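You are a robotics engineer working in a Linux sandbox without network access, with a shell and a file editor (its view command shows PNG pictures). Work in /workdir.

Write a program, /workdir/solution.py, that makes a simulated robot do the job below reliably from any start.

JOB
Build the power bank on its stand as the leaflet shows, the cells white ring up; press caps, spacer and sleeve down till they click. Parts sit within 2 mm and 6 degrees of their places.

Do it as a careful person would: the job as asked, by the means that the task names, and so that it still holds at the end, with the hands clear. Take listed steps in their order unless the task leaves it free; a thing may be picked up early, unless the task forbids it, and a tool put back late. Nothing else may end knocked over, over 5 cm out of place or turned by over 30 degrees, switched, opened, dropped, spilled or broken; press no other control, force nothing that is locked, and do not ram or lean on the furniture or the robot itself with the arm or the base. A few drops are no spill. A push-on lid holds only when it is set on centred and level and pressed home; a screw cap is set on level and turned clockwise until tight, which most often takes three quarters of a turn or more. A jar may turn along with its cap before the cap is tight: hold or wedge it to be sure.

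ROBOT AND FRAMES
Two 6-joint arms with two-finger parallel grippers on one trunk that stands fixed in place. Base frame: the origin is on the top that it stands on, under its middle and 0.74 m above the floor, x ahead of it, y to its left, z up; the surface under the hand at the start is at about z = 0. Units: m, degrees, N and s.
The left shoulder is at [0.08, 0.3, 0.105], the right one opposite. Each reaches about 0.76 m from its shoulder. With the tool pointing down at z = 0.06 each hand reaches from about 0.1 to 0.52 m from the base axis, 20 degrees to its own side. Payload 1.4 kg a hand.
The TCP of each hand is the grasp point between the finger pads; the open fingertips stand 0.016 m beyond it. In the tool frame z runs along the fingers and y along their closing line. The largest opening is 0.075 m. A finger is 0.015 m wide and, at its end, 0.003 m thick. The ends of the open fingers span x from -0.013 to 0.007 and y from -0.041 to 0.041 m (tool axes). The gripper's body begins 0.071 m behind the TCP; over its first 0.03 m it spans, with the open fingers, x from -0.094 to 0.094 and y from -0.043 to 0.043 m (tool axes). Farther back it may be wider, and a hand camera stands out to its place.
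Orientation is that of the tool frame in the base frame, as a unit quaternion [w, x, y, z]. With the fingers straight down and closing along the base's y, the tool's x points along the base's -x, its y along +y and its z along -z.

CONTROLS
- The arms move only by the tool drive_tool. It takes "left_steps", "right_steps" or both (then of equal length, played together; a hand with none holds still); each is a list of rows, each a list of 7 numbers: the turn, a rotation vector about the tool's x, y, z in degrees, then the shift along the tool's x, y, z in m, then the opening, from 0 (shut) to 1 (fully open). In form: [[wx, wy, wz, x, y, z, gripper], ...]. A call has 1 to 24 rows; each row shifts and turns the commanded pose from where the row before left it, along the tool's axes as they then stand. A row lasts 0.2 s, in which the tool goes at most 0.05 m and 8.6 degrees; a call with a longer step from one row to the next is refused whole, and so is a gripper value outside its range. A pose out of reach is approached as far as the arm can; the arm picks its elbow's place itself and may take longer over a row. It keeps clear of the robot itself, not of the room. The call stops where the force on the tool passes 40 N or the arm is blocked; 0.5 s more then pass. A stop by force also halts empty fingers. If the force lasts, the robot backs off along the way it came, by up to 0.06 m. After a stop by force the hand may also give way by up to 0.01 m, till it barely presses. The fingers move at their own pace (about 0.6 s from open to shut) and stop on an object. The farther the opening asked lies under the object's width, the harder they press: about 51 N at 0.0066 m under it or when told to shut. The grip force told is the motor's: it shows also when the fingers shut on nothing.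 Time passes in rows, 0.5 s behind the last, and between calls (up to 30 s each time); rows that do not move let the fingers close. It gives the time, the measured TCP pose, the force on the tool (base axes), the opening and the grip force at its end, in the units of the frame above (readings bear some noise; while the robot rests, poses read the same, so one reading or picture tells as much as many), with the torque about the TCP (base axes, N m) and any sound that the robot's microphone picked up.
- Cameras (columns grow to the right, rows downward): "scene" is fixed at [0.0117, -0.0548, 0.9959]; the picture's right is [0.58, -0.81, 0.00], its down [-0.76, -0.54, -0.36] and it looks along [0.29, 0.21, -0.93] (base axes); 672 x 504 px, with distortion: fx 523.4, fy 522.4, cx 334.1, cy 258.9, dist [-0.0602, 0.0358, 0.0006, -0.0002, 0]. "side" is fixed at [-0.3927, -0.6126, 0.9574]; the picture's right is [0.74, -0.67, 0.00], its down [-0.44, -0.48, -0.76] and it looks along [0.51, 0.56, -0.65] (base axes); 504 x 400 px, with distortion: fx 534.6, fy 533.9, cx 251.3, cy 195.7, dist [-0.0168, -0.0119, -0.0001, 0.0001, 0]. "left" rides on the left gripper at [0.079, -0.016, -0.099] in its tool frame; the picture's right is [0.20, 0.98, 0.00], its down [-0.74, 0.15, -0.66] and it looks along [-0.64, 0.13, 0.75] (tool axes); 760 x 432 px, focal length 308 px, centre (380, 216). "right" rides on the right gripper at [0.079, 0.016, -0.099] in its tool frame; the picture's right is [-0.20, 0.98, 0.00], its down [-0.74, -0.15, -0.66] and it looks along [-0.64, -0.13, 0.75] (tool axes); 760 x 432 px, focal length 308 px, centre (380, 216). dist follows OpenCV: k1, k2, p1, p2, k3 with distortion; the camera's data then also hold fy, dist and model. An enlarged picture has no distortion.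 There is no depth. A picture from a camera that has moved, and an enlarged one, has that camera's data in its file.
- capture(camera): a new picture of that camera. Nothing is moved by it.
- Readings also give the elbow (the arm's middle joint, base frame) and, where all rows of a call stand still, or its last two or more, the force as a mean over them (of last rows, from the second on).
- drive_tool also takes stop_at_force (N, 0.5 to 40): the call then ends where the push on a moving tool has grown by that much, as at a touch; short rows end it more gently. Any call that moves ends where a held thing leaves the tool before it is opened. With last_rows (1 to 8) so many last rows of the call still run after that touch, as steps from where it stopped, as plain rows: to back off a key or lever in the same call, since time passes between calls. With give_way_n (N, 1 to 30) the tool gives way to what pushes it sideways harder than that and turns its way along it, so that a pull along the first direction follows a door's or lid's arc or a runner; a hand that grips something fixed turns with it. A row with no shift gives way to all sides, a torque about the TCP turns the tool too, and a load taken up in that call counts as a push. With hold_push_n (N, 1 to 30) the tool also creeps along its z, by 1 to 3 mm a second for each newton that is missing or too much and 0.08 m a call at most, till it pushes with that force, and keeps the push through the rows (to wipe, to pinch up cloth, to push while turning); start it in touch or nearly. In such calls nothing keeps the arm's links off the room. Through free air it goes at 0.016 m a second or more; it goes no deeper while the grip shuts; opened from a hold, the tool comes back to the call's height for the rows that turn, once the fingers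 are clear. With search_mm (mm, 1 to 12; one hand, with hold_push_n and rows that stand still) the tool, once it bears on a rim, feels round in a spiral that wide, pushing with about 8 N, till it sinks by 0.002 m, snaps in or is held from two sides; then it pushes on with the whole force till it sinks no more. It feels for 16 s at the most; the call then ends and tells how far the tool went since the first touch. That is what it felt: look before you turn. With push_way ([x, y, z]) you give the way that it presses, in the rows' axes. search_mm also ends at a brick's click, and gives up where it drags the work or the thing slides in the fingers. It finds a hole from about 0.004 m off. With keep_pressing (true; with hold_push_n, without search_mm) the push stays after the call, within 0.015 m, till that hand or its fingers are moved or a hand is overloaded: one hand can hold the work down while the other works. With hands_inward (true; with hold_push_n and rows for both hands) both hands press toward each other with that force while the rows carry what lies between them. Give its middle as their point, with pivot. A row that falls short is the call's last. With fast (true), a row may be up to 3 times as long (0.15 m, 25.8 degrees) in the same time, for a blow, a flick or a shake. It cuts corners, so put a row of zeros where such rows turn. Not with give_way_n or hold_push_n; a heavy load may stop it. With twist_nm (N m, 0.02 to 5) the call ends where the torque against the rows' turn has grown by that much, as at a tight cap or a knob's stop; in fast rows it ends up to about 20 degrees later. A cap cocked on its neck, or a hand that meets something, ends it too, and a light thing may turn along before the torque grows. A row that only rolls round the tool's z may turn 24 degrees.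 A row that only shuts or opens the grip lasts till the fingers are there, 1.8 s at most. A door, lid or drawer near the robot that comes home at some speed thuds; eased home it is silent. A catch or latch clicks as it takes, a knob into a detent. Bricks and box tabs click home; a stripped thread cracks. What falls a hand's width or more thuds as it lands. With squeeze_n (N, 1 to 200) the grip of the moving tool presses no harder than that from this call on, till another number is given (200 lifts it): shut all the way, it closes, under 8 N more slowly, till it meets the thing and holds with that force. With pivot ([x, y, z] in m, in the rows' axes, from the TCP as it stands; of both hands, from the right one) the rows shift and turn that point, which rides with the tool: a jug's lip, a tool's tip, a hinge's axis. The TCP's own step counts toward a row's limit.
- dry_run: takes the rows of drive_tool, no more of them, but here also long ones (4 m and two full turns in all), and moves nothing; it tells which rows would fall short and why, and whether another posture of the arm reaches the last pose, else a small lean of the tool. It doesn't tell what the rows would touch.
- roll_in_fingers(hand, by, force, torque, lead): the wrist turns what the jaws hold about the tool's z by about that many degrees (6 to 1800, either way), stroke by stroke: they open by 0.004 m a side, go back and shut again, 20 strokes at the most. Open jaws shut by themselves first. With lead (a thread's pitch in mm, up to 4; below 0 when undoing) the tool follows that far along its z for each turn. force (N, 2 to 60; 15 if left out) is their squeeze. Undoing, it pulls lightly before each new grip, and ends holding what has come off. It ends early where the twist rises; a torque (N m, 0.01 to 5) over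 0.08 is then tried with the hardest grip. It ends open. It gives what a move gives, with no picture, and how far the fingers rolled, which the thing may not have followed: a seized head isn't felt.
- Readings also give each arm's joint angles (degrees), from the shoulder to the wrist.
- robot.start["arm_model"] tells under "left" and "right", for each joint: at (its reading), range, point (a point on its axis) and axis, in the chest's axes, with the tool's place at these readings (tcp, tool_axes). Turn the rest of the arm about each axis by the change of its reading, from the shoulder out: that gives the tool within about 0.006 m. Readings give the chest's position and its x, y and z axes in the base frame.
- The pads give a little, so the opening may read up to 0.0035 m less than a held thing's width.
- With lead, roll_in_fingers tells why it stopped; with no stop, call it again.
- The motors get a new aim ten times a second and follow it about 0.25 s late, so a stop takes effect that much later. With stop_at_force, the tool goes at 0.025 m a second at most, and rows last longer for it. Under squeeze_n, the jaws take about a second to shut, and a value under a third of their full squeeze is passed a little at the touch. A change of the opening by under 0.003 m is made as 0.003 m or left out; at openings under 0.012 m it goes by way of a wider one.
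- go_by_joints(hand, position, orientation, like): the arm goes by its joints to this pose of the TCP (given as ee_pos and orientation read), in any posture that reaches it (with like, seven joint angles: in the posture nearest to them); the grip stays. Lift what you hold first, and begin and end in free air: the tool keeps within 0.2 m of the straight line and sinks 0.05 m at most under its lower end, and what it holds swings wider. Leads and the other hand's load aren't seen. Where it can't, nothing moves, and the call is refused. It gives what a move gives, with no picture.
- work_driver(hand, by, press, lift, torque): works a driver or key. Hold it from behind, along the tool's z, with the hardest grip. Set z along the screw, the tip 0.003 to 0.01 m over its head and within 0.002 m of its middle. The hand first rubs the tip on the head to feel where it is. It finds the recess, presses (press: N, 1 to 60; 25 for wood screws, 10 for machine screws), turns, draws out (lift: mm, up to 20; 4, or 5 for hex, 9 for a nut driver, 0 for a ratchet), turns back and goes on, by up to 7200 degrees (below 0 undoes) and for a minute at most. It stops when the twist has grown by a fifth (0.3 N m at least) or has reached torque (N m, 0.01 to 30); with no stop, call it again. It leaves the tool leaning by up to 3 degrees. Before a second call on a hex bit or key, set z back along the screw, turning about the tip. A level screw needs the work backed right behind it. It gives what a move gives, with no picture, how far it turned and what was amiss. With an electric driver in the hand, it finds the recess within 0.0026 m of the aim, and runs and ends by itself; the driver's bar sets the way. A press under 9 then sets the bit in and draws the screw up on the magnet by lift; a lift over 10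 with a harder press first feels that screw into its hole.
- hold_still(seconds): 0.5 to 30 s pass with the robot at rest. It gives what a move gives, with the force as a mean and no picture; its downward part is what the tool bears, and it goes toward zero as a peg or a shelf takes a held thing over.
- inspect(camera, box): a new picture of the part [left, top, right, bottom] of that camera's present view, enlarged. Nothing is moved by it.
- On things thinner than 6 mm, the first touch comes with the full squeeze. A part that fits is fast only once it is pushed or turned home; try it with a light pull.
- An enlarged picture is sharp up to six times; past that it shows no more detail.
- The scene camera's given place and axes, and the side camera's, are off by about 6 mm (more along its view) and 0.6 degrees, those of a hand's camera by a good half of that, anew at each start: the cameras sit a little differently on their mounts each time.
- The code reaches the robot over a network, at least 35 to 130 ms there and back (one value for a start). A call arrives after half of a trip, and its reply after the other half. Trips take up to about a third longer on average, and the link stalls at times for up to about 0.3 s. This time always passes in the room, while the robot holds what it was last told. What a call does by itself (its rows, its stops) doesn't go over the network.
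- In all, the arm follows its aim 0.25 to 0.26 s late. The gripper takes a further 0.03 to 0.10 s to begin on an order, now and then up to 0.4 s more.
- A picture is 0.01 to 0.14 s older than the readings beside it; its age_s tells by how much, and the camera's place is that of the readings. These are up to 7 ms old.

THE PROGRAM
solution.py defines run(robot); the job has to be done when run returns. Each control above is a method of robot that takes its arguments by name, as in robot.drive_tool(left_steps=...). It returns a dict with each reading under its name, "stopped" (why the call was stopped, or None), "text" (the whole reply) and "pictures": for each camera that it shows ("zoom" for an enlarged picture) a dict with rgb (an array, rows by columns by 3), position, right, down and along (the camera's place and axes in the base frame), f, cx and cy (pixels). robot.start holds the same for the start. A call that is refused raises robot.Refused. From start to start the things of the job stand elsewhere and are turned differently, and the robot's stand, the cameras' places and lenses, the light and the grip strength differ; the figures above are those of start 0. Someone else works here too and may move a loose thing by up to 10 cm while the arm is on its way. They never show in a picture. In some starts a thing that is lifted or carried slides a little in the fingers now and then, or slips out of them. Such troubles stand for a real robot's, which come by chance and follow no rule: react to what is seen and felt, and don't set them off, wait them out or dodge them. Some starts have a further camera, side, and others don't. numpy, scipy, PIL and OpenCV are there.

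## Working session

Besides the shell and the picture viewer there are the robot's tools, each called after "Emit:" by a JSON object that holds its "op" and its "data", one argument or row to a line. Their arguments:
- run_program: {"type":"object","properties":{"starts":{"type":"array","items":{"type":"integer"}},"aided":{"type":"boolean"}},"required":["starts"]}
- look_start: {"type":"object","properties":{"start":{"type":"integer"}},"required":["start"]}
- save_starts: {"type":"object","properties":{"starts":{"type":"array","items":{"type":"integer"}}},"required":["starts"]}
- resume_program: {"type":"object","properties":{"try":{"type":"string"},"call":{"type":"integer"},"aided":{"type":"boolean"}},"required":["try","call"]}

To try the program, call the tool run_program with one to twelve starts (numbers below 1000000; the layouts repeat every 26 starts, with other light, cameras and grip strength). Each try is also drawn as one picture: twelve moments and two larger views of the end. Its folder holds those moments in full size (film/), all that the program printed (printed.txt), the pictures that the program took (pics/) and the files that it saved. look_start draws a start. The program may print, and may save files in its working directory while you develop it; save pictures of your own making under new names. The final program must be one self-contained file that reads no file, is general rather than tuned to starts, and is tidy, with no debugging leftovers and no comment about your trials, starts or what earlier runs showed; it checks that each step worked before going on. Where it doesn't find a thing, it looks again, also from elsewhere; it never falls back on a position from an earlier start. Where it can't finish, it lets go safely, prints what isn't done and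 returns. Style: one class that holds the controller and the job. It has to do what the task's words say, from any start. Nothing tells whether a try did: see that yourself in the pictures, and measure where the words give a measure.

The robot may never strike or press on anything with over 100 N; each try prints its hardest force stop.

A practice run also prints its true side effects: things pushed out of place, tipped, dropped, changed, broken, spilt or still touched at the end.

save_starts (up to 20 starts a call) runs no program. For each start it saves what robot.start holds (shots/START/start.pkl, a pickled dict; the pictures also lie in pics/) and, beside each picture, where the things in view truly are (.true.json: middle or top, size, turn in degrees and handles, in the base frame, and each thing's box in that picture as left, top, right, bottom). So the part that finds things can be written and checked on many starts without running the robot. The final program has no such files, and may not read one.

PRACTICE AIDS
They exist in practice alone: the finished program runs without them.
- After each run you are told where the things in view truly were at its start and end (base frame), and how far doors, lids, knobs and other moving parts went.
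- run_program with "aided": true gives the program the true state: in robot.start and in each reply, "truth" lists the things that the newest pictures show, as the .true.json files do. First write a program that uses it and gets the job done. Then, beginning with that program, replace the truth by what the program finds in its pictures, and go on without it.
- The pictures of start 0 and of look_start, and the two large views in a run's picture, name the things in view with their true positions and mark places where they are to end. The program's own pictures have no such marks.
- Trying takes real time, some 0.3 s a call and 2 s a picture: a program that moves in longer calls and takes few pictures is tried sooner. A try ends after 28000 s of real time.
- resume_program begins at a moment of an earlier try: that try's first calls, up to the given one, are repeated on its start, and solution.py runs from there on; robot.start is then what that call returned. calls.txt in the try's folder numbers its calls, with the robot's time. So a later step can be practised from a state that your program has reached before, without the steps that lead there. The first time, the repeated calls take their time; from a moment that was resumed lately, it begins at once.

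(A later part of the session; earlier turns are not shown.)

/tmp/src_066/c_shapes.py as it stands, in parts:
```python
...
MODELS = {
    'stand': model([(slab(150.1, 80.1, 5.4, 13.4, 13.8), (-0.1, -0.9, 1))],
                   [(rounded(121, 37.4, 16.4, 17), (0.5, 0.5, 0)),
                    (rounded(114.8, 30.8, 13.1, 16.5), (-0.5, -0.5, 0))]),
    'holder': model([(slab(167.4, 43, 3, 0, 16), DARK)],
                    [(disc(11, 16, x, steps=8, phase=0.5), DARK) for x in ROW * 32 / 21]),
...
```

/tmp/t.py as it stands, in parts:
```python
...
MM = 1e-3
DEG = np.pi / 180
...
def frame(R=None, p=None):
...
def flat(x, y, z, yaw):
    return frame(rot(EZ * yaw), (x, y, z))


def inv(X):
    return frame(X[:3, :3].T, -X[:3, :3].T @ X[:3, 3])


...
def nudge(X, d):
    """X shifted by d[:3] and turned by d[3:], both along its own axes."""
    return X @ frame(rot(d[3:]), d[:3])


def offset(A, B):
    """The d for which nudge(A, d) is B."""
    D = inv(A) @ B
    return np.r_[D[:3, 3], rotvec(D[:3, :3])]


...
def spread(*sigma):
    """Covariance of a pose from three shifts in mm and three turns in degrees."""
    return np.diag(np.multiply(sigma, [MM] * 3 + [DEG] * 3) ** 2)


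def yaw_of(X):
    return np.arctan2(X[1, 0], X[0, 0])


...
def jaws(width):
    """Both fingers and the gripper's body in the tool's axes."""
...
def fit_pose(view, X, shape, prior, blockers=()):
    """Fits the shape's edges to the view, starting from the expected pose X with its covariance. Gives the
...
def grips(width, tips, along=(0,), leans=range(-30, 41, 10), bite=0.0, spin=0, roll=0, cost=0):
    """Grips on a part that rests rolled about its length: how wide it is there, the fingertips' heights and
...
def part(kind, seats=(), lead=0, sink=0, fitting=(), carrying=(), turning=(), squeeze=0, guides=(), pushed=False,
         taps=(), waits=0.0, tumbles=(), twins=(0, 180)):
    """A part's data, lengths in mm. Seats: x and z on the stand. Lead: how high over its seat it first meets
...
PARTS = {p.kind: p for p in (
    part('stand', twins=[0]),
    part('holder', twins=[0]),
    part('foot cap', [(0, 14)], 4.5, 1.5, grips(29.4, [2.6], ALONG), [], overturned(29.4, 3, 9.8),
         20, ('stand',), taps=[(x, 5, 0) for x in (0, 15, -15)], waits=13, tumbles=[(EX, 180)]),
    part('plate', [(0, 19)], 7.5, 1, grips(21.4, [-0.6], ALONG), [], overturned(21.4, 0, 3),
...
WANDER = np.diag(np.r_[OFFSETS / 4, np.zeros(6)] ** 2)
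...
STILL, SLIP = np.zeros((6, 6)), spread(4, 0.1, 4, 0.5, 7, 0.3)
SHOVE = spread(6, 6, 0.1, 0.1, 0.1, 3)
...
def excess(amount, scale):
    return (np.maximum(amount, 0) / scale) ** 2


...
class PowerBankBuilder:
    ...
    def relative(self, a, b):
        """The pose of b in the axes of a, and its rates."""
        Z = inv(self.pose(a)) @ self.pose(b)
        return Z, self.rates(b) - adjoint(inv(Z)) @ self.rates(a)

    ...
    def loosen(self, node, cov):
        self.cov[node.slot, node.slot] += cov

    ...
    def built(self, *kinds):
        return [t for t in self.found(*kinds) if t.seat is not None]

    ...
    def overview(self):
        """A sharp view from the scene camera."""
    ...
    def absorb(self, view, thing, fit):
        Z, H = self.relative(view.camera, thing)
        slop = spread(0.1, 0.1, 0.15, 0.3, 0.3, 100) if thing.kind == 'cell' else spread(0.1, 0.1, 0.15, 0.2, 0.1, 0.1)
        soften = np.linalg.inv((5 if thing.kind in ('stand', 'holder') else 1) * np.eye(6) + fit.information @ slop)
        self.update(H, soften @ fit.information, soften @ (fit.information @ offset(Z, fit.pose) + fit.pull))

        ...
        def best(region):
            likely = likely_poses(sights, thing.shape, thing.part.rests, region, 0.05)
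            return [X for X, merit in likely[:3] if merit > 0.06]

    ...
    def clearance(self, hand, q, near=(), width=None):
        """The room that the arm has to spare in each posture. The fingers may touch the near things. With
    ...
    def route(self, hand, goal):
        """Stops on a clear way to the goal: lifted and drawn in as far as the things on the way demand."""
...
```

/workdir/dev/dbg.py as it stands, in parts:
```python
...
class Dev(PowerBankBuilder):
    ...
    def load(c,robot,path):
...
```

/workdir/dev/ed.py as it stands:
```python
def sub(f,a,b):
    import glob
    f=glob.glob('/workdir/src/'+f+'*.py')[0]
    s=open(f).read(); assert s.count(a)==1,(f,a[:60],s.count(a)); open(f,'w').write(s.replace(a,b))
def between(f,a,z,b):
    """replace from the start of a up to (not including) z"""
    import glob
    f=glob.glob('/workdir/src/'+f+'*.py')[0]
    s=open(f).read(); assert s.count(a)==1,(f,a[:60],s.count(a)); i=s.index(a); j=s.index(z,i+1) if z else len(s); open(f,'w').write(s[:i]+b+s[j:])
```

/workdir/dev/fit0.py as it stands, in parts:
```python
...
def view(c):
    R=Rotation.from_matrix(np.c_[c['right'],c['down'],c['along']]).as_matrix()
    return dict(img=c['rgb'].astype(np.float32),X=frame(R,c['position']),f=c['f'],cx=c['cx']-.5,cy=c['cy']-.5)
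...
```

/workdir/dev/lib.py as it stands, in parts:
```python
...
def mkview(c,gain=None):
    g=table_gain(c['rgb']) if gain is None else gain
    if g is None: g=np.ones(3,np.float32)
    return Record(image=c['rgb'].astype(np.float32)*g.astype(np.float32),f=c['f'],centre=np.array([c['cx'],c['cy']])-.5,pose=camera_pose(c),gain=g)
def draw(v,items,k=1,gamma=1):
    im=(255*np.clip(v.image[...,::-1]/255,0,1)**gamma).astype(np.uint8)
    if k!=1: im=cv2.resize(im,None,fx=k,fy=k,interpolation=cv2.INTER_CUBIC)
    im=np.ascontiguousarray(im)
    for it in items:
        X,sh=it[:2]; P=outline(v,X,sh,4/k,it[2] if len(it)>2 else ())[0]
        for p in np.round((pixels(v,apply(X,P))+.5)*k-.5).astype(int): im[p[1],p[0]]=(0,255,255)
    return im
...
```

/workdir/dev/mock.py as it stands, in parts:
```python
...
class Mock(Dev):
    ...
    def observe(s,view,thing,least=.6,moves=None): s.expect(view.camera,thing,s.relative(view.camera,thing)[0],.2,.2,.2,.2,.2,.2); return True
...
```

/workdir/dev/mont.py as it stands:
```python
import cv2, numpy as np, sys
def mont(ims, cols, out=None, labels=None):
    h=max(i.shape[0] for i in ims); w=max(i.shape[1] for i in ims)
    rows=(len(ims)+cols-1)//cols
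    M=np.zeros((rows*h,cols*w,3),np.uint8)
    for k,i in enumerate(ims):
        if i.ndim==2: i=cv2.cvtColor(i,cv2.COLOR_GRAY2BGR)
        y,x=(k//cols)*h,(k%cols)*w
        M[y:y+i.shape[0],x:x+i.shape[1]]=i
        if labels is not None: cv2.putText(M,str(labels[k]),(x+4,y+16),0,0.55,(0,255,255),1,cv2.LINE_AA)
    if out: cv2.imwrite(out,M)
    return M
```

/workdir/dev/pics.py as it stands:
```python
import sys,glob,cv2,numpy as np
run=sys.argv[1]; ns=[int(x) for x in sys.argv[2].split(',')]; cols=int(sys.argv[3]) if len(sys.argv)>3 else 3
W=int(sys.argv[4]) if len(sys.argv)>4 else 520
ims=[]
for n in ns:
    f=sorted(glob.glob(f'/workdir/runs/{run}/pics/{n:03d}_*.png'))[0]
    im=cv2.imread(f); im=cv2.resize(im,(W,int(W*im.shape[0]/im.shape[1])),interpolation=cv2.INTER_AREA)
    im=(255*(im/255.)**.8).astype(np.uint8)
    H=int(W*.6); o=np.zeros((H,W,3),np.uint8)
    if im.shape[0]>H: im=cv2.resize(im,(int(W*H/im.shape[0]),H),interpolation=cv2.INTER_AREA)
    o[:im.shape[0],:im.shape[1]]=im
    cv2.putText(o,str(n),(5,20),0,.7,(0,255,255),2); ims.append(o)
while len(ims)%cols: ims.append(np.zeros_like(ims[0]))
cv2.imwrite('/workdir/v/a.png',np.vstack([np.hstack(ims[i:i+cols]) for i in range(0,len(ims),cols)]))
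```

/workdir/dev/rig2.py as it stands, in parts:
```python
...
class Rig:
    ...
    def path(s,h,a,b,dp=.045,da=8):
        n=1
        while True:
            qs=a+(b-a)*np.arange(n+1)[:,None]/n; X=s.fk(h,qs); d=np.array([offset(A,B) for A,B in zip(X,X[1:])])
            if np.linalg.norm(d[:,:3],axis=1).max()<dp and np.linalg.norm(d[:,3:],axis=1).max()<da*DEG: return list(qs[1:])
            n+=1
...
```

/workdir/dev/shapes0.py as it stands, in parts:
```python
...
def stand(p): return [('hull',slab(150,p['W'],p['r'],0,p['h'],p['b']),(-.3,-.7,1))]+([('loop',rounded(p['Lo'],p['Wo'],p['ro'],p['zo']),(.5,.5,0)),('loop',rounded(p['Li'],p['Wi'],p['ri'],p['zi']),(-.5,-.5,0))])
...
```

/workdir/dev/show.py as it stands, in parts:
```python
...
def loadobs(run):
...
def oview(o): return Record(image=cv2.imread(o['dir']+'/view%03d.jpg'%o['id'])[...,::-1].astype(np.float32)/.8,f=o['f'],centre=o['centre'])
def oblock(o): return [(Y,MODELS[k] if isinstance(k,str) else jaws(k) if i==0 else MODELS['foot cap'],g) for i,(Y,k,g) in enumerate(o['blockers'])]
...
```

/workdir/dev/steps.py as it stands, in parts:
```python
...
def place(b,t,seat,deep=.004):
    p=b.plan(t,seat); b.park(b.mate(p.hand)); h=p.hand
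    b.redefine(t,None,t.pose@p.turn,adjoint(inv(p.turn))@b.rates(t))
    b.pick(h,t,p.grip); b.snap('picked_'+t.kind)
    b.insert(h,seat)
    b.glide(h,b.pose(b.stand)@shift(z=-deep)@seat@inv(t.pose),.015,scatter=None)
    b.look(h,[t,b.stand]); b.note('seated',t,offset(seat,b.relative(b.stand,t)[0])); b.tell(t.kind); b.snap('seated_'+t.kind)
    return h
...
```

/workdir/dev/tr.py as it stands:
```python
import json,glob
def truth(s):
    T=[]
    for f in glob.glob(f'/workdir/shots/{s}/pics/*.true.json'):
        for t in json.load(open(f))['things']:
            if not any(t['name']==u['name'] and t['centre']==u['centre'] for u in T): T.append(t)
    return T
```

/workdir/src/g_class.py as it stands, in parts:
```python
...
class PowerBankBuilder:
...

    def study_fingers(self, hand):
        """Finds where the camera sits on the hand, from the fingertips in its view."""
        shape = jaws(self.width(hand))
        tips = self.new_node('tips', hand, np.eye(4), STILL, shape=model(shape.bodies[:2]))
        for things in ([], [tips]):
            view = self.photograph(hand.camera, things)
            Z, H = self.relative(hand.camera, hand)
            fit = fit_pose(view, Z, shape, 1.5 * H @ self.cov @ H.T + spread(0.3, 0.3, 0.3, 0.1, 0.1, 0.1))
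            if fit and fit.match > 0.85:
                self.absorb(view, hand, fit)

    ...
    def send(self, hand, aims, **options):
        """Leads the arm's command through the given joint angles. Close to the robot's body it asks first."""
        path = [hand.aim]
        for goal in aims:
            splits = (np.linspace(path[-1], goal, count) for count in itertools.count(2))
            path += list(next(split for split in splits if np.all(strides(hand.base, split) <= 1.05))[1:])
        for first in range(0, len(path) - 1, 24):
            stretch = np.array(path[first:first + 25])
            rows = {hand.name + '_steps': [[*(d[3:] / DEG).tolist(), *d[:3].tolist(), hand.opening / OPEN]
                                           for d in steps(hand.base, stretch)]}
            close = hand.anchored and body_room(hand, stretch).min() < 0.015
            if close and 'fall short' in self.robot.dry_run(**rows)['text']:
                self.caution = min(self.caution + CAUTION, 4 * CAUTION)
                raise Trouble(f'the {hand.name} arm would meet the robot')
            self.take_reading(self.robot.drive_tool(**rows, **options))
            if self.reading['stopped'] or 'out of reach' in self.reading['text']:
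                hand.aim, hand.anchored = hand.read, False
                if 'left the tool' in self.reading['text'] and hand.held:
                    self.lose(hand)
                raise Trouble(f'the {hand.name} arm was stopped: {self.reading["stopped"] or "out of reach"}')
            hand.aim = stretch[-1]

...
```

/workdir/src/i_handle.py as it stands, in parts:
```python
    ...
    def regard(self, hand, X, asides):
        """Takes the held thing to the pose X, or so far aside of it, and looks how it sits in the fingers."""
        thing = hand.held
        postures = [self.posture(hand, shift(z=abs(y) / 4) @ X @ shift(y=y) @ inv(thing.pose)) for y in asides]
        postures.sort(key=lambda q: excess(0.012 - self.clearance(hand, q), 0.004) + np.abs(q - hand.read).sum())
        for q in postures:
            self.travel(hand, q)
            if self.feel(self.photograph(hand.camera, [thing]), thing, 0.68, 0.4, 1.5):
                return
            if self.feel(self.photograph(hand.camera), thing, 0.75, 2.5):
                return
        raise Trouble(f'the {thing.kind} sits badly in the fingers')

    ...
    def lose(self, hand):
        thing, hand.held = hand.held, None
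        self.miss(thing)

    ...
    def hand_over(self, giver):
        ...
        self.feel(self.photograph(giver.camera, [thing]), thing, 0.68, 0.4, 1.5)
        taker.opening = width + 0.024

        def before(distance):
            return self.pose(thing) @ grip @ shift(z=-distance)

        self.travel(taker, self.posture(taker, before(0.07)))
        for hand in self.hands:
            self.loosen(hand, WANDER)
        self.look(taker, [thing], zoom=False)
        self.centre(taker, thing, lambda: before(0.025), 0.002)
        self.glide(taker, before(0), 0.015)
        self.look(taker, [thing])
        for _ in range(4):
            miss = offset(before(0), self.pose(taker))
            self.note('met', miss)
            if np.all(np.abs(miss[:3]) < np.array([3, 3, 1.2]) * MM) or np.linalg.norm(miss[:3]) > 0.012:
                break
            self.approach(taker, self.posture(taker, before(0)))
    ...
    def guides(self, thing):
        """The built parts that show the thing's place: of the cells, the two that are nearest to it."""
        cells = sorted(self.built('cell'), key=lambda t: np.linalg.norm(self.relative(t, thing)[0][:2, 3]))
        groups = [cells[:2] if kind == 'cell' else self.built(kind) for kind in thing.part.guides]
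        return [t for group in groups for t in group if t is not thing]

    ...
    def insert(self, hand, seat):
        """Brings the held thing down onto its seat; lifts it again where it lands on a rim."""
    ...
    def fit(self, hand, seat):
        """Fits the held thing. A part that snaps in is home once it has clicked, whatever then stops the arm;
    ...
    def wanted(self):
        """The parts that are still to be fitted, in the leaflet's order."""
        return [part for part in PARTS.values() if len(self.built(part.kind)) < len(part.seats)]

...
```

```bash
cd /workdir/dev; export OMP_NUM_THREADS=1; cat > /tmp/ms.py <<'E'
import sys; sys.path.insert(0,'/workdir/dev')
from show import *
import re
U=np.array([MM]*3+[DEG]*3)
rng=np.random.default_rng(0)
for run in ['067_start191','065_start156','065_start208','059_start140','056_start125','056_start129']:
    try: L=open(f'/workdir/runs/{run}/log.txt',errors='ignore').read()
    except Exception as e: print(run,e); continue
    for n in re.findall(r'^(\d+) TROUBLE the stand is not in sight',L,flags=re.M):
        for o in [o for o in loadobs(run) if o['n']==int(n)]:
            v=oview(o); Z=o['Z']; best=None
            for k in range(60):
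                X=nudge(Z,rng.normal(size=6)*U*[7,7,7,1.5,1.5,1.5]*(k>0))
                f=fit_pose(v,X,MODELS[o['kind']],spread(3,3,3,2,2,2),oblock(o))
                if f and f.share>.3 and (best is None or f.match>best.match): best=f
            print(run,n,o['kind'],'dist %.0f'%(np.linalg.norm(Z[:3,3])*1e3),o['fit'] and ('%.2f'%o['fit'].match,np.round(offset(Z,o['fit'].pose)/U,1)),'->',best and ('%.2f'%best.match,np.round(offset(Z,best.pose)/U,1)))
E
python3 /tmp/ms.py; sed -n 1,64p ../src/c_shapes.py | grep -n "top cap\|sleeve\|'stand'" -A2 | head -40
```

```text
067_start191 453 top cap dist 199 ('0.42', array([-20.5,   1.5,   8.2,  -0.4,   3.3,  -1.6])) -> ('0.95', array([-1.9,  0.3,  5.3, -0.8,  1. , -0.6]))
067_start191 453 sleeve dist 261 ('0.38', array([-2.4,  0.9,  9. , -0.1,  1.7,  0.4])) -> ('0.71', array([ 2.6,  0.3,  0.1, -1.1, -3. ,  0.3]))
065_start156 434 top cap dist 164 None -> ('0.99', array([-0.4,  3.1, -1.1,  1.3,  0.6, -0. ]))
065_start156 434 sleeve dist 235 ('0.55', array([-0.5,  3.7, -1. ,  0.3,  0.1,  0. ])) -> ('0.17', array([-6.5,  9.6,  3.2, -0.9, -1.5, -6.6]))
065_start208 465 top cap dist 166 None -> ('0.97', array([-0.5,  2.3, -1.9, -0.6,  0.5,  0.1]))
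065_start208 465 sleeve dist 236 ('0.49', array([-1.3,  3.4, -1.5,  0.4,  0.2, -0.4])) -> ('0.25', array([-13.9,   5.7,   3.5,  -0.2,  -1.3,   0.9]))
065_start208 498 top cap dist 178 None -> ('1.00', array([ 1.8,  2.3, -0.8, -0. , -0. ,  0.1]))
065_start208 498 sleeve dist 254 ('0.58', array([ 0.9,  2.9, -0.6,  0.2, -0. ,  0.1])) -> ('0.42', array([12.6,  1.6, -1.4, -4.9, -0.6,  0.1]))
059_start140 491 top cap dist 203 ('0.51', array([ 6. ,  2.9,  3.3,  0.4,  0. , -0.8])) -> ('0.95', array([-1.8,  3.4,  3. ,  1.4,  1. , -0.1]))
059_start140 491 sleeve dist 262 ('0.51', array([ 1.5, -2.8,  2.6, -0.1, -0.4,  0.3])) -> ('0.69', array([ 1.8, -2.7,  1.9,  0.8,  0.2,  0.3]))
056_start129 510 top cap dist 212 ('0.60', array([ 5. ,  3.5,  1.5,  0.1, -0.2, -0.6])) -> ('0.97', array([-1.1,  2.4,  3. , -0.6,  0.5,  0. ]))
056_start129 510 sleeve dist 277 ('0.44', array([-1.9,  1.6,  3.7,  0.2,  0.7, -0.2])) -> ('0.78', array([-4.2,  4.1, -2.8,  0.5,  0.6,  1. ]))
38:    'stand': model([(slab(150.1, 80.1, 5.4, 13.4, 13.8), (-0.1, -0.9, 1))],
39-                   [(rounded(121, 37.4, 16.4, 17), (0.5, 0.5, 0)),
40-                    (rounded(114.8, 30.8, 13.1, 16.5), (-0.5, -0.5, 0))]),
--
54:    'sleeve': model([(slab(113.4, 29.4, 12.6, 0, 86), (-0.4, -0.6, 1))] +
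55-                    [(slab(60.4, 0.1, 0.01, 35.7, 54, y=y, steps=1), (0.6, 0, -0.6)) for y in (-14.65, 14.65)],
56-                    [(rounded(111, 27, 11.4, z), (0.3, 0, -1)) for z in (0, 86)]),
57:    'top cap': model([(slab(113.4, 29.4, 12.6, 3.2, 7, 0.45), (1, -0.6, 0.2)), (slab(109.6, 26, 11, 0, 3.2), None)],
58-                     [(rounded(15.4, 7.4, 0.1, z, x, steps=1), DARK) for x in PORTS for z in (0, 7)] +
59-                     [(disc(4.5, 7.5), DARK), (rounded(109.6, 26, 11, 0), LIGHT)]),
```

```bash
cd /workdir; awk '/fitted top cap/{f=1} f' runs/067_start217/log.txt | grep -av "   mv\|TEXT\|observe" | cut -c1-150 | head -40; grep -a -B12 "TROUBLE" runs/067_start165/log.txt | grep -av observe | cut -c1-200 | head -30; cat /tmp/v2.py | head -50
```

```text
517 fitted top cap True True
   TRUE top cap [-0.0 0.0 105.0] [0.101, 0.109] yaw 0.0 tilt 0
SNAP topcap1 517
517 PLAN dust cap [125 -116 0] tilt 0 left w12 skew [0 0] tip [0 0 6] lean 10 roll 0 cost 1.2 seat -26/-1
517 route left 0.0 [-69 -12 10 -81 34 -17 -81 34 -17]
524 lowered [-0.93 -0.24 -2.43 0.13 -0.41 0.05]
526 lowered [-2.25 1.51 -2.48 0.16 -0.60 -0.24]
528 lowered [-2.03 2.27 -1.12 0.06 -0.42 -0.33]
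530 lowered [-1.28 2.44 0.85 -0.05 -0.14 -0.31]
532 width dust cap 10.90
534 route left -16.1 [-81 34 -27 -81 -23 22 -81 -23 22]
534 TROUBLE the left arm has no clear way
534 route left 0.0 [-81 34 -14 -82 34 -14 -82 34 -14]
545 route left 0.0 [-82 34 -14 30 -8 13 30 -8 13]
SNAP search559 559
559 PLAN dust cap [373 -203 0] tilt 0 right w12 skew [0 0] tip [0 0 6] lean 20 roll 0 cost 2.1 seat -26/1
559 route right 0.0 [-61 -10 7 16 5 23 16 5 23]
564 lowered [0.98 -2.97 -0.22 0.34 0.01 -0.21]
566 lowered [0.49 -1.36 0.42 0.08 -0.04 -0.29]
567 width dust cap 10.90
568 route right 0.0 [16 6 28 68 21 -19 68 21 -19]
573 align dust cap [-2.02 1.57 -0.00 -0.05 0.22 0.38] 2.59
575 align dust cap [1.49 0.41 0.00 -0.41 -0.39 -0.32] 1.55
577 align dust cap [-1.91 -0.67 0.00 -0.71 0.31 -0.32] 2.04
579 align dust cap [0.16 0.10 0.00 -0.58 -0.06 -0.42] 0.22
580 misfit dust cap [0.6 0.2 4.7 -0.6 -0.0 -0.4] F [0.9]
581 misfit dust cap [0.6 0.2 3.4 -0.6 0.1 -0.4] F [1.2]
582 misfit dust cap [1.0 0.5 2.1 -0.8 0.2 -0.4] F [1.3]
583 misfit dust cap [1.0 0.5 1.4 -0.8 0.3 -0.4] F [3.2]
584 misfit dust cap [1.1 -0.1 1.9 -0.9 0.0 -0.4] F [3.2]
588 misfit dust cap [0.7 -0.1 0.4 0.0 0.4 -0.5] F []
592 lowered [-0.52 1.34 0.50 -0.15 0.09 -0.06]
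594 press 11.17 6.80 132.20
595 press 22.35 10.10 131.07
596 press 33.52 13.70 130.61
597 press 44.69 17.70 129.36
598 press 55.86 19.70 128.13
601 fitted dust cap True True
   TRUE dust cap [26.1 -0.7 108.0] [0.104, 0.113] yaw 0.0 tilt 0
SNAP dustcap1 601
247 route left 0.0 [-32 -23 32 31 0 34 31 0 34]
   TEXT every row is in reach
   TEXT every row is in reach
251    mv l 30 t424 d [62.9 22.8 2.7 -3.1 34.8 -72.4] miss [0.17 -0.13 -0.21 -0.00 0.35 0.38] F [0.0 0.1 0.2]
   TEXT every row is in reach
254    mv l 6 t426 d [2.2 -1.9 8.7 -6.2 0.6 1.8] miss [0.17 -0.64 -0.11 0.39 0.14 0.35] F [2.0 0.6 -0.2]
   TEXT left hand would fall short: row 4, 5, 6 (row 4: the arm would meet the robot's body; short by 0.004 m and 0.0 degrees; no clear posture reaches the last pose from here; it does with the tool t
   TEXT every row is in reach
258    mv l 8 t427 d [-0.4 3.4 2.6 -5.2 -0.0 -0.5] miss [0.35 -3.36 -2.61 5.03 0.01 0.55] F [1.4 0.7 -0.2]
258 TROUBLE the left arm would meet the robot
--
464 PLAN dust cap [123 -116 -0] tilt 0 left w12 skew [0 0] tip [0 0 6] lean 10 roll -0 cost 2.0 seat 26/-1
464 route right 0.0 [77 24 -24 -60 -8 13 -60 -8 13]
466    mv r 28 t785 d [-136.6 -31.9 36.4 13.8 6.3 -11.7] miss [-0.40 -0.12 -0.24 0.16 0.10 -0.20] F [1.3 -1.3 1.2]
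466 route left 0.0 [31 -7 12 -81 34 -18 -81 34 -18]
468    mv l 25 t791 d [-112.2 40.9 -29.6 -20.2 2.8 -23.8] miss [-0.33 -0.94 1.03 -0.96 0.34 -0.72] F [0.2 1.4 0.4]
   TEXT every row is in reach
471    mv l 5 t793 d [0.1 1.8 4.0 -5.2 -0.3 0.6] miss [-0.14 -0.45 0.53 0.07 0.04 -0.21] F [-0.4 0.9 1.1]
473 LOST dust cap [122 -117 4]
473 TROUBLE the dust cap is not where it was
import sys; sys.path.insert(0,'/workdir/dev')
from dbg import *
ims=[]
for run,state,n in (('065_start207','bridge1',332),('065_start208','cell5',238)):
    s=Dev.load(None,f'runs/{run}/state_{state}.pkl')
    f=open(f'runs/{run}/moves.pkl','rb'); M=[]
    while True:
        try: M.append(pickle.load(f))
        except EOFError: break
    m=[m for m in M if m['n']==n][-1]; h=s.hands[0]
    c,r,sp=arm_balls(h.base,m['r1'][None]+h.error.sum(0),hand_balls(h,.05))
    c=c[0]; d=room_distance(s.room(),c)-r
    k=np.argsort(d)[:4]; print(run,'tcp',forward(h.base,m['r1']+h.error.sum(0))[:3].round(2).tolist()); print(np.c_[c[k],r[k],d[k]].round(3)); print('bins',s.bins.sum(),COLUMNS[s.bins].min(0) if s.bins.any() else 0,COLUMNS[s.bins].max(0) if s.bins.any() else 0)
    F=s.room(); H=(F<=0).sum(-1)*.01
    im=cv2.applyColorMap(np.clip(H/.2*255,0,255).astype(np.uint8),cv2.COLORMAP_VIRIDIS); im[s.bins]//=2
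    Z=5; im=cv2.resize(im,None,fx=Z,fy=Z,interpolation=0)
    for p,q in zip(c,r):
        u=((p[:2]-BENCH[0])/GRID+.5)*Z
        if p[2]-q<.16: cv2.circle(im,(int(u[1]),int(u[0])),max(int(q/GRID*Z),1),(0,0,255) if p[2]-q<.13 else (255,255,255),1)
    ims.append(im[::-1,::-1][:,:700])
cv2.imwrite('v/a.png',np.hstack(ims))
```

```bash
cd /workdir; export OMP_NUM_THREADS=1; cat > /tmp/ms2.py <<'E'
import sys; sys.path.insert(0,'/workdir/dev')
from show import *
import re,os
U=np.array([MM]*3+[DEG]*3)
res=[]
for d in sorted(glob.glob('/workdir/runs/06[57]_start*'))+['/workdir/runs/059_start140','/workdir/runs/056_start129']:
    run=os.path.basename(d)
    L=open(d+'/log.txt',errors='ignore').read()
    ns=[int(n) for n in re.findall(r'observe dust cap \w+ f\d+ OK.*\n(?:.*observe dust cap.*\n)*(\d+) observe top cap \w+ f307',L)]
    O=loadobs(run)
    for n in ns:
        o=[o for o in O if o['n']==n and o['kind']=='top cap'][0]
        v=oview(o); Z=o['Z']; t=time.time(); ms=[]
        for k,g in enumerate(np.random.default_rng(0).normal(size=(12,6))*U*[4,4,4,1,1,1]):
            f=fit_pose(v,nudge(Z,g),MODELS['top cap'],spread(3,3,3,1.5,1.5,1.5),oblock(o))
            ms.append(f.match if f and f.share>.3 else 0)
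        print(run,n,'was %.2f'%(o['fit'].match if o['fit'] else 0),'best %.2f'%max(ms),'good',sum(m>.85 for m in ms),'mid',sum(.7<m<=.85 for m in ms),'%.1fs'%(time.time()-t))
E
python3 /tmp/ms2.py
```

```text
065_start120 613 was 1.00 best 1.00 good 11 mid 1 1.7s
065_start120 708 was 1.00 best 1.00 good 11 mid 0 1.3s
065_start123 477 was 0.96 best 0.98 good 12 mid 0 1.5s
065_start123 521 was 0.92 best 0.94 good 12 mid 0 1.6s
065_start124 410 was 1.00 best 1.00 good 11 mid 0 1.4s
065_start124 469 was 1.00 best 1.00 good 12 mid 0 1.6s
065_start127 421 was 1.00 best 1.00 good 11 mid 0 1.5s
065_start127 463 was 1.00 best 1.00 good 8 mid 3 1.6s
065_start128 659 was 0.89 best 0.89 good 12 mid 0 1.5s
065_start128 762 was 0.00 best 0.97 good 9 mid 0 1.6s
065_start134 389 was 1.00 best 1.00 good 11 mid 0 1.6s
065_start134 422 was 0.98 best 0.98 good 10 mid 0 1.4s
065_start156 366 was 1.00 best 1.00 good 12 mid 0 1.6s
065_start156 434 was 0.00 best 0.99 good 8 mid 0 1.3s
065_start156 475 was 0.91 best 0.90 good 10 mid 1 1.4s
065_start200 515 was 0.97 best 0.99 good 11 mid 0 1.5s
065_start200 560 was 0.99 best 0.98 good 10 mid 0 1.3s
065_start201 452 was 0.97 best 0.97 good 12 mid 0 1.4s
065_start201 494 was 0.93 best 0.95 good 12 mid 0 1.6s
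065_start207 477 was 1.00 best 1.00 good 10 mid 0 1.5s
065_start207 510 was 0.62 best 0.95 good 12 mid 0 1.5s
065_start208 394 was 1.00 best 1.00 good 11 mid 0 1.5s
065_start208 465 was 0.00 best 0.97 good 9 mid 0 1.4s
065_start208 498 was 0.00 best 1.00 good 10 mid 0 1.5s
065_start208 528 was 0.99 best 1.00 good 9 mid 1 1.4s
065_start71 505 was 0.97 best 0.97 good 12 mid 0 1.4s
065_start71 545 was 0.95 best 0.95 good 12 mid 0 1.6s
067_start165 437 was 0.96 best 0.96 good 11 mid 0 1.6s
067_start165 515 was 1.00 best 1.00 good 9 mid 0 1.7s
067_start191 453 was 0.42 best 0.95 good 10 mid 2 1.6s
067_start191 506 was 1.00 best 1.00 good 10 mid 0 1.6s
067_start191 657 was 1.00 best 1.00 good 5 mid 0 1.3s
067_start192 412 was 1.00 best 1.00 good 12 mid 0 1.4s
067_start192 445 was 0.91 best 0.97 good 12 mid 0 1.5s
067_start217 571 was 0.97 best 0.97 good 11 mid 0 1.5s
067_start217 618 was 1.00 best 1.00 good 11 mid 0 1.7s
067_start218 390 was 1.00 best 1.00 good 11 mid 0 1.4s
067_start218 433 was 0.88 best 0.89 good 11 mid 1 1.6s
067_start223 546 was 1.00 best 1.00 good 9 mid 2 1.2s
067_start223 584 was 0.22 best 0.89 good 10 mid 0 1.4s
059_start140 452 was 0.99 best 0.99 good 11 mid 0 1.5s
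059_start140 491 was 0.51 best 0.90 good 9 mid 0 1.5s
059_start140 523 was 0.89 best 0.89 good 11 mid 0 1.6s
056_start129 470 was 0.98 best 1.00 good 10 mid 1 1.6s
056_start129 510 was 0.60 best 0.96 good 6 mid 5 1.6s
056_start129 542 was 0.86 best 0.84 good 0 mid 7 1.6s
```

```bash
cd /workdir; export OMP_NUM_THREADS=1; python3 - <<'E'
import sys; sys.path.insert(0,'/workdir/dev')
from ed import sub
sub('g','''    def study_fingers(self, hand):''','''    def seek(self, view, thing):
        """Observes, from many guesses, a thing so near the camera that its outline changes much with its place."""
        Z = self.relative(view.camera, thing)[0]
        guesses = np.random.default_rng(0).multivariate_normal(np.zeros(6), spread(4, 4, 4, 1, 1, 1), 12)
        blockers, prior = self.blockers(view, thing, Z), spread(3, 3, 3, 1.5, 1.5, 1.5)
        fits = [fit_pose(view, nudge(Z, guess), thing.shape, prior, blockers) for guess in guesses]
        if fits := [fit for fit in fits if fit and fit.share > 0.3 and fit.match > 0.75]:
            self.absorb(view, thing, max(fits, key=lambda fit: fit.match))

    def study_fingers(self, hand):''')
sub('i','''                self.loosen(hand, WANDER)
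            if not self.find_place''','''                self.loosen(hand, WANDER)
                self.seek(view, self.guides(thing)[0])
            if not self.find_place''')
sub('g','''                if 'left the tool' in self.reading['text'] and hand.held:
                    self.lose(hand)
''','''                for holder in self.hands:
                    if holder.held and f'{holder.name} hand): the held thing left' in self.reading['text']:
                        self.lose(holder)
''')
sub('i','''        postures.sort(key=lambda q: excess(0.012 - self.clearance(hand, q), 0.004) + np.abs(q - hand.read).sum())
''','''        postures.sort(key=lambda q: excess(0.012 - self.clearance(hand, q), 0.004) + np.abs(q - hand.read).sum()
                      + excess(-self.route(hand, q)[1], 0.003))
''')
E
cat runs/0[4-6]*/log.txt | grep -a "left the tool" | grep -a TEXT | sed -E 's/[0-9]+/N/g' | cut -c1-110 | sort | uniq -c | sort -rn | head
python3 - <<'E'
import glob,re,collections
R=collections.defaultdict(list)
for f in glob.glob('/workdir/runs/06[57]_start*/log.txt'):
    L=[l for l in open(f,errors='ignore') if re.match(r'\d+ (observe|align|width)',l)]
    for i,l in enumerate(L):
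        m=re.match(r'(\d+) align (.*?) \[',l)
        if not m: continue
        # walk back to the wide view
        j=i-1
        while j>=0 and L[j].split()[0]==m.group(1): j-=1
        if j<0 or ' f307 ' not in L[j]: continue
        n=L[j].split()[0]; G=[x for x in L[max(0,j-12):j+1] if x.split()[0]==n]
        best=collections.OrderedDict()
        for x in G:
            mm=re.match(r'\d+ observe (.*?) (?:left|right) f307 \w+ (?:m([\d.]+))?',x)
            if mm: best[mm.group(1)]=max(best.get(mm.group(1),0),float(mm.group(2) or 0))
        for k,v in best.items(): R[m.group(2),k].append(v)
import numpy as np
for k,v in sorted(R.items()): print(k,len(v),np.round(np.percentile(v,[0,5,25,50]),2))
E
```

```text
     73    TEXT stopped in row N (left hand): the held thing left the tool; the commanded pose is now the measured one
     14    TEXT stopped in row N (right hand): the held thing left the tool; the commanded pose is now the measured on
      9    TEXT heard: thud | stopped in row N (left hand): the held thing left the tool; the commanded pose is now th
('board', 'bridge') 18 [0.98 0.99 0.99 1.  ]
('board', 'stand') 18 [0.84 0.84 0.93 0.95]
('bridge', 'cell') 21 [1. 1. 1. 1.]
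('bridge', 'spacer') 21 [0.42 0.49 0.71 0.8 ]
('bridge', 'stand') 21 [0.82 0.89 0.91 0.94]
('cell', 'cell') 74 [0.88 0.95 1.   1.  ]
('cell', 'spacer') 92 [0.78 0.88 0.93 0.96]
('cell', 'stand') 92 [0.83 0.86 0.94 0.97]
('dust cap', 'sleeve') 36 [0.68 0.89 0.97 0.99]
('dust cap', 'top cap') 36 [0.   0.52 0.94 0.99]
('foot cap', 'stand') 18 [0.7  0.73 0.82 0.88]
('plate', 'stand') 19 [0.71 0.75 0.84 0.87]
('sleeve', 'board') 18 [0.72 0.89 0.92 0.94]
('sleeve', 'bridge') 18 [0.59 0.6  0.68 0.7 ]
('sleeve', 'stand') 18 [0.   0.74 0.92 0.99]
('spacer', 'plate') 18 [0.73 0.76 0.86 0.93]
('spacer', 'stand') 18 [0.68 0.72 0.84 0.86]
('top cap', 'sleeve') 18 [0.78 0.94 0.99 0.99]
('top cap', 'stand') 18 [0.81 0.84 0.93 0.96]
```

```bash
cd /workdir; python3 - <<'E'
import sys; sys.path.insert(0,'/workdir/dev')
from ed import sub
sub('i','''    def note(self, *what):''','''    def report(self):
        """Prints what isn't done, after a last look whether the closed pack still stands."""
        if not all(self.observe(self.overview(), cap, 0.6, (STILL, SHOVE)) for cap in self.built('top cap')):
            print('The pack is not seen on its stand.')
        missing = [part.kind for part in self.wanted()]
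        print('Not fitted: ' + ', '.join(missing) + '.' if missing else 'All parts are fitted.')

    def note(self, *what):''')
sub('i','''            print(f'Giving up: {trouble}.')
        missing = [part.kind for part in self.wanted()]
        print('Not fitted: ' + ', '.join(missing) + '.' if missing else 'The power bank is built.')
''','''            print(f'Giving up: {trouble}.')
        self.report()
''')
E
cat runs/066_start223/printed.txt; ls runs/066_start223/pics | grep png | head -150 | tr '\n' ' ' | sed 's/_zoom.png//g'
```

```text
foot cap: the foot cap is not home
foot cap: the foot cap was not gripped well
foot cap: the foot cap was not gripped well
foot cap: the foot cap was not gripped well
foot cap: the foot cap does not go in
cell: the cell is not where it was
The power bank is built.
000_left.png 000_right.png 000_scene.png 000_side.png 003 004 008 009 012 013 014_scene.png 015 016 017 018 019 020 021 022 023 027 028 029_scene.png 030 031 032 033 034 035 036 037 038 042 043 044_scene.png 045 046 047 048 049 050 051 052 053 057 058 059_scene.png 060 061 062 063 064 065 066 067 068 072 073 074_scene.png 075 076 077 078 079 080 081 082 083 087 088 089_scene.png 090 091 092 093 094 095 096 097 098 105 106 107_scene.png 108 109 110 111 112 113 114 115 116 123 125 132 133 135 138 140 143 146 151 154 174 193 211 212 213_scene.png 214 215 216 217 218 219 220 221 222 225 227 244 245 246_scene.png 247 248 249 250 251 252 253 254 255 257 259 267 268 269_scene.png 270 271 272 273 274 275 276 277 278 280 282 289 290 291_scene.png 
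```

```bash
cd /workdir; ls runs/066_start223/pics | grep png | sed -n 150,200p | tr '\n' ' ' | sed 's/_zoom.png//g'; python3 dev/pics.py 066_start223 125,132,133,135,143,146,151,154,174,193,225,227,257,259,280,282 4 400
```

```text
291_scene.png 292 293 294 295 296 297 298 299 300 302 303 306 307 310 312 327 328 329_scene.png 330 331 332 333 334 335 336 337 338 341 342 346 347 351 352 355 356 359 360 366 367 371 372 374 375 378 380 388 389 391 393 395 
```

View /workdir/v/a.png

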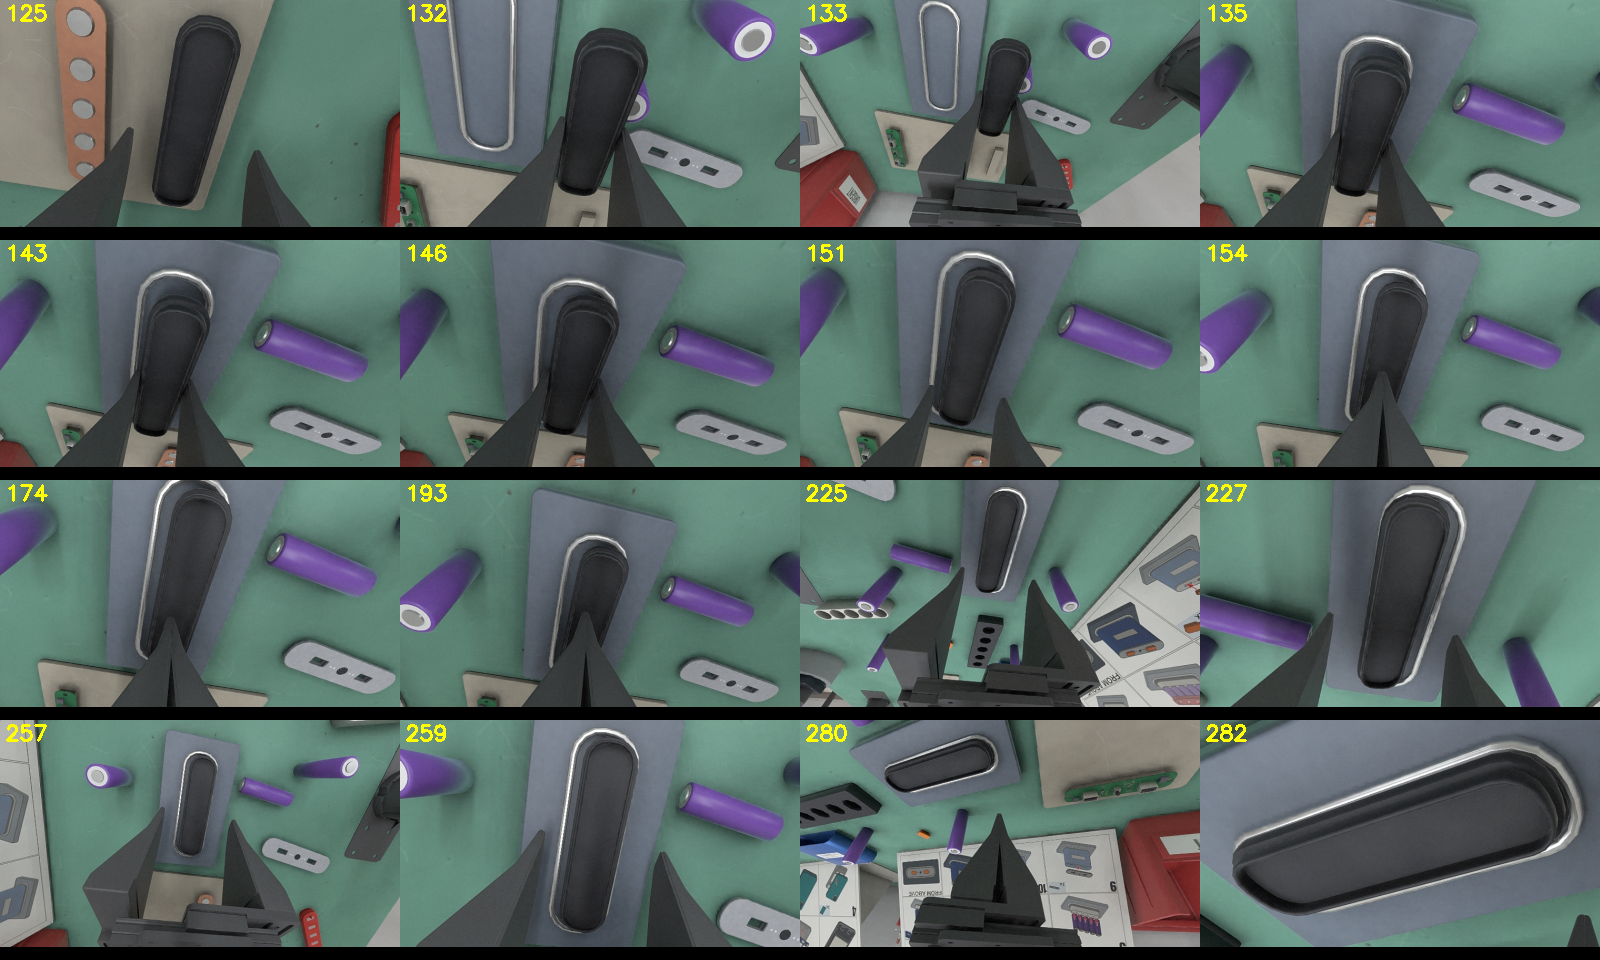

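```bash
cd /workdir; export OMP_NUM_THREADS=1; cat runs/066_start223/pics/132_zoom.json | head -c 700; echo; cat > /tmp/fc.py <<'E'
import sys; sys.path.insert(0,'/workdir/dev')
from lib import *
import json
U=np.array([MM]*3+[DEG]*3)
S=flat(.336,.365,0,-88*DEG)
cam=frame(Rotation.from_matrix(np.c_[[.2,.98,0],[-.74,.15,-.66],[-.64,.13,.75]]).as_matrix(),[.079,-.016,-.099])
rng=np.random.default_rng(0); ims=[]
for n in (132,133,135,143,146):
    j=json.load(open(f'runs/066_start223/pics/{n}_zoom.json')); j=j.get('camera',j) if isinstance(j.get('camera'),dict) else j
    j['rgb']=cv2.imread(f'runs/066_start223/pics/{n}_zoom.png')[...,::-1]
    v=mkview(j); items=[]; out=[]
    for kind,Zs,sg in (('foot cap',[inv(cam)@inv(g) for g in PARTS['foot cap'].grips[:8]],[3,2,3,2,4,2]),('stand',[inv(v.pose)@S],[10,10,10,2,2,2])):
        best=None
        for k in range(24):
            Z=Zs[k%len(Zs)]
            f=fit_pose(v,nudge(Z,rng.normal(size=6)*U*sg),MODELS[kind],spread(*sg),[(inv(cam),jaws(.028),.001)]+[(X,m,.001) for X,m in items])
            if f and (best is None or f.match*min(f.share,.6)>best.match*min(best.share,.6)): best=f
        items.append((best.pose,MODELS[kind])); out.append(best)
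    H=cam@out[0].pose; R=inv(out[1].pose)@out[0].pose
    print(n,'match %.2f %.2f'%(out[0].match,out[1].match),'cap y-axis in hand',np.round(H[:3,1],3),'pos',np.round(H[:3,3]*1e3,1),'| on stand',np.round(R[:3,3]*1e3,1),'yaw %.1f'%((yaw_of(R)/DEG+90)%180-90))
    ims.append(draw(v,items,1,.7))
mont(ims[:4],2,'v/a.png',[132,133,135,143])
E
python3 /tmp/fc.py
```

```text
{"position": [0.296, 0.2824, 0.1811], "right": [-0.9644, -0.2616, 0.038], "down": [-0.181, 0.7584, 0.6262], "along": [-0.1925, 0.597, -0.7788], "f": 523.2, "cx": 370.0, "cy": 297.1, "age_s": 0.046}
132 match 0.98 0.92 cap y-axis in hand [-0.002  0.999 -0.044] pos [-5.3 -0.5 20.1] | on stand [  5.2 -68.5  61.8] yaw 0.9
133 match 1.00 0.87 cap y-axis in hand [-0.005  0.999 -0.05 ] pos [-5.3 -0.5 20.2] | on stand [  4.  -63.4  62.9] yaw 0.8
135 match 0.90 0.70 cap y-axis in hand [0.01  1.    0.008] pos [-5.2 -0.6 19.8] | on stand [ 1.  -2.3 27.1] yaw -0.2
143 match 1.00 0.71 cap y-axis in hand [-0.015  0.996 -0.088] pos [-5.6 -0.3 20.4] | on stand [-2.2 -3.  26.6] yaw -0.4
146 match 0.96 0.71 cap y-axis in hand [-0.005  0.999 -0.046] pos [-5.3 -0.5 19.9] | on stand [-1.1 -5.3 18.5] yaw -0.4
```

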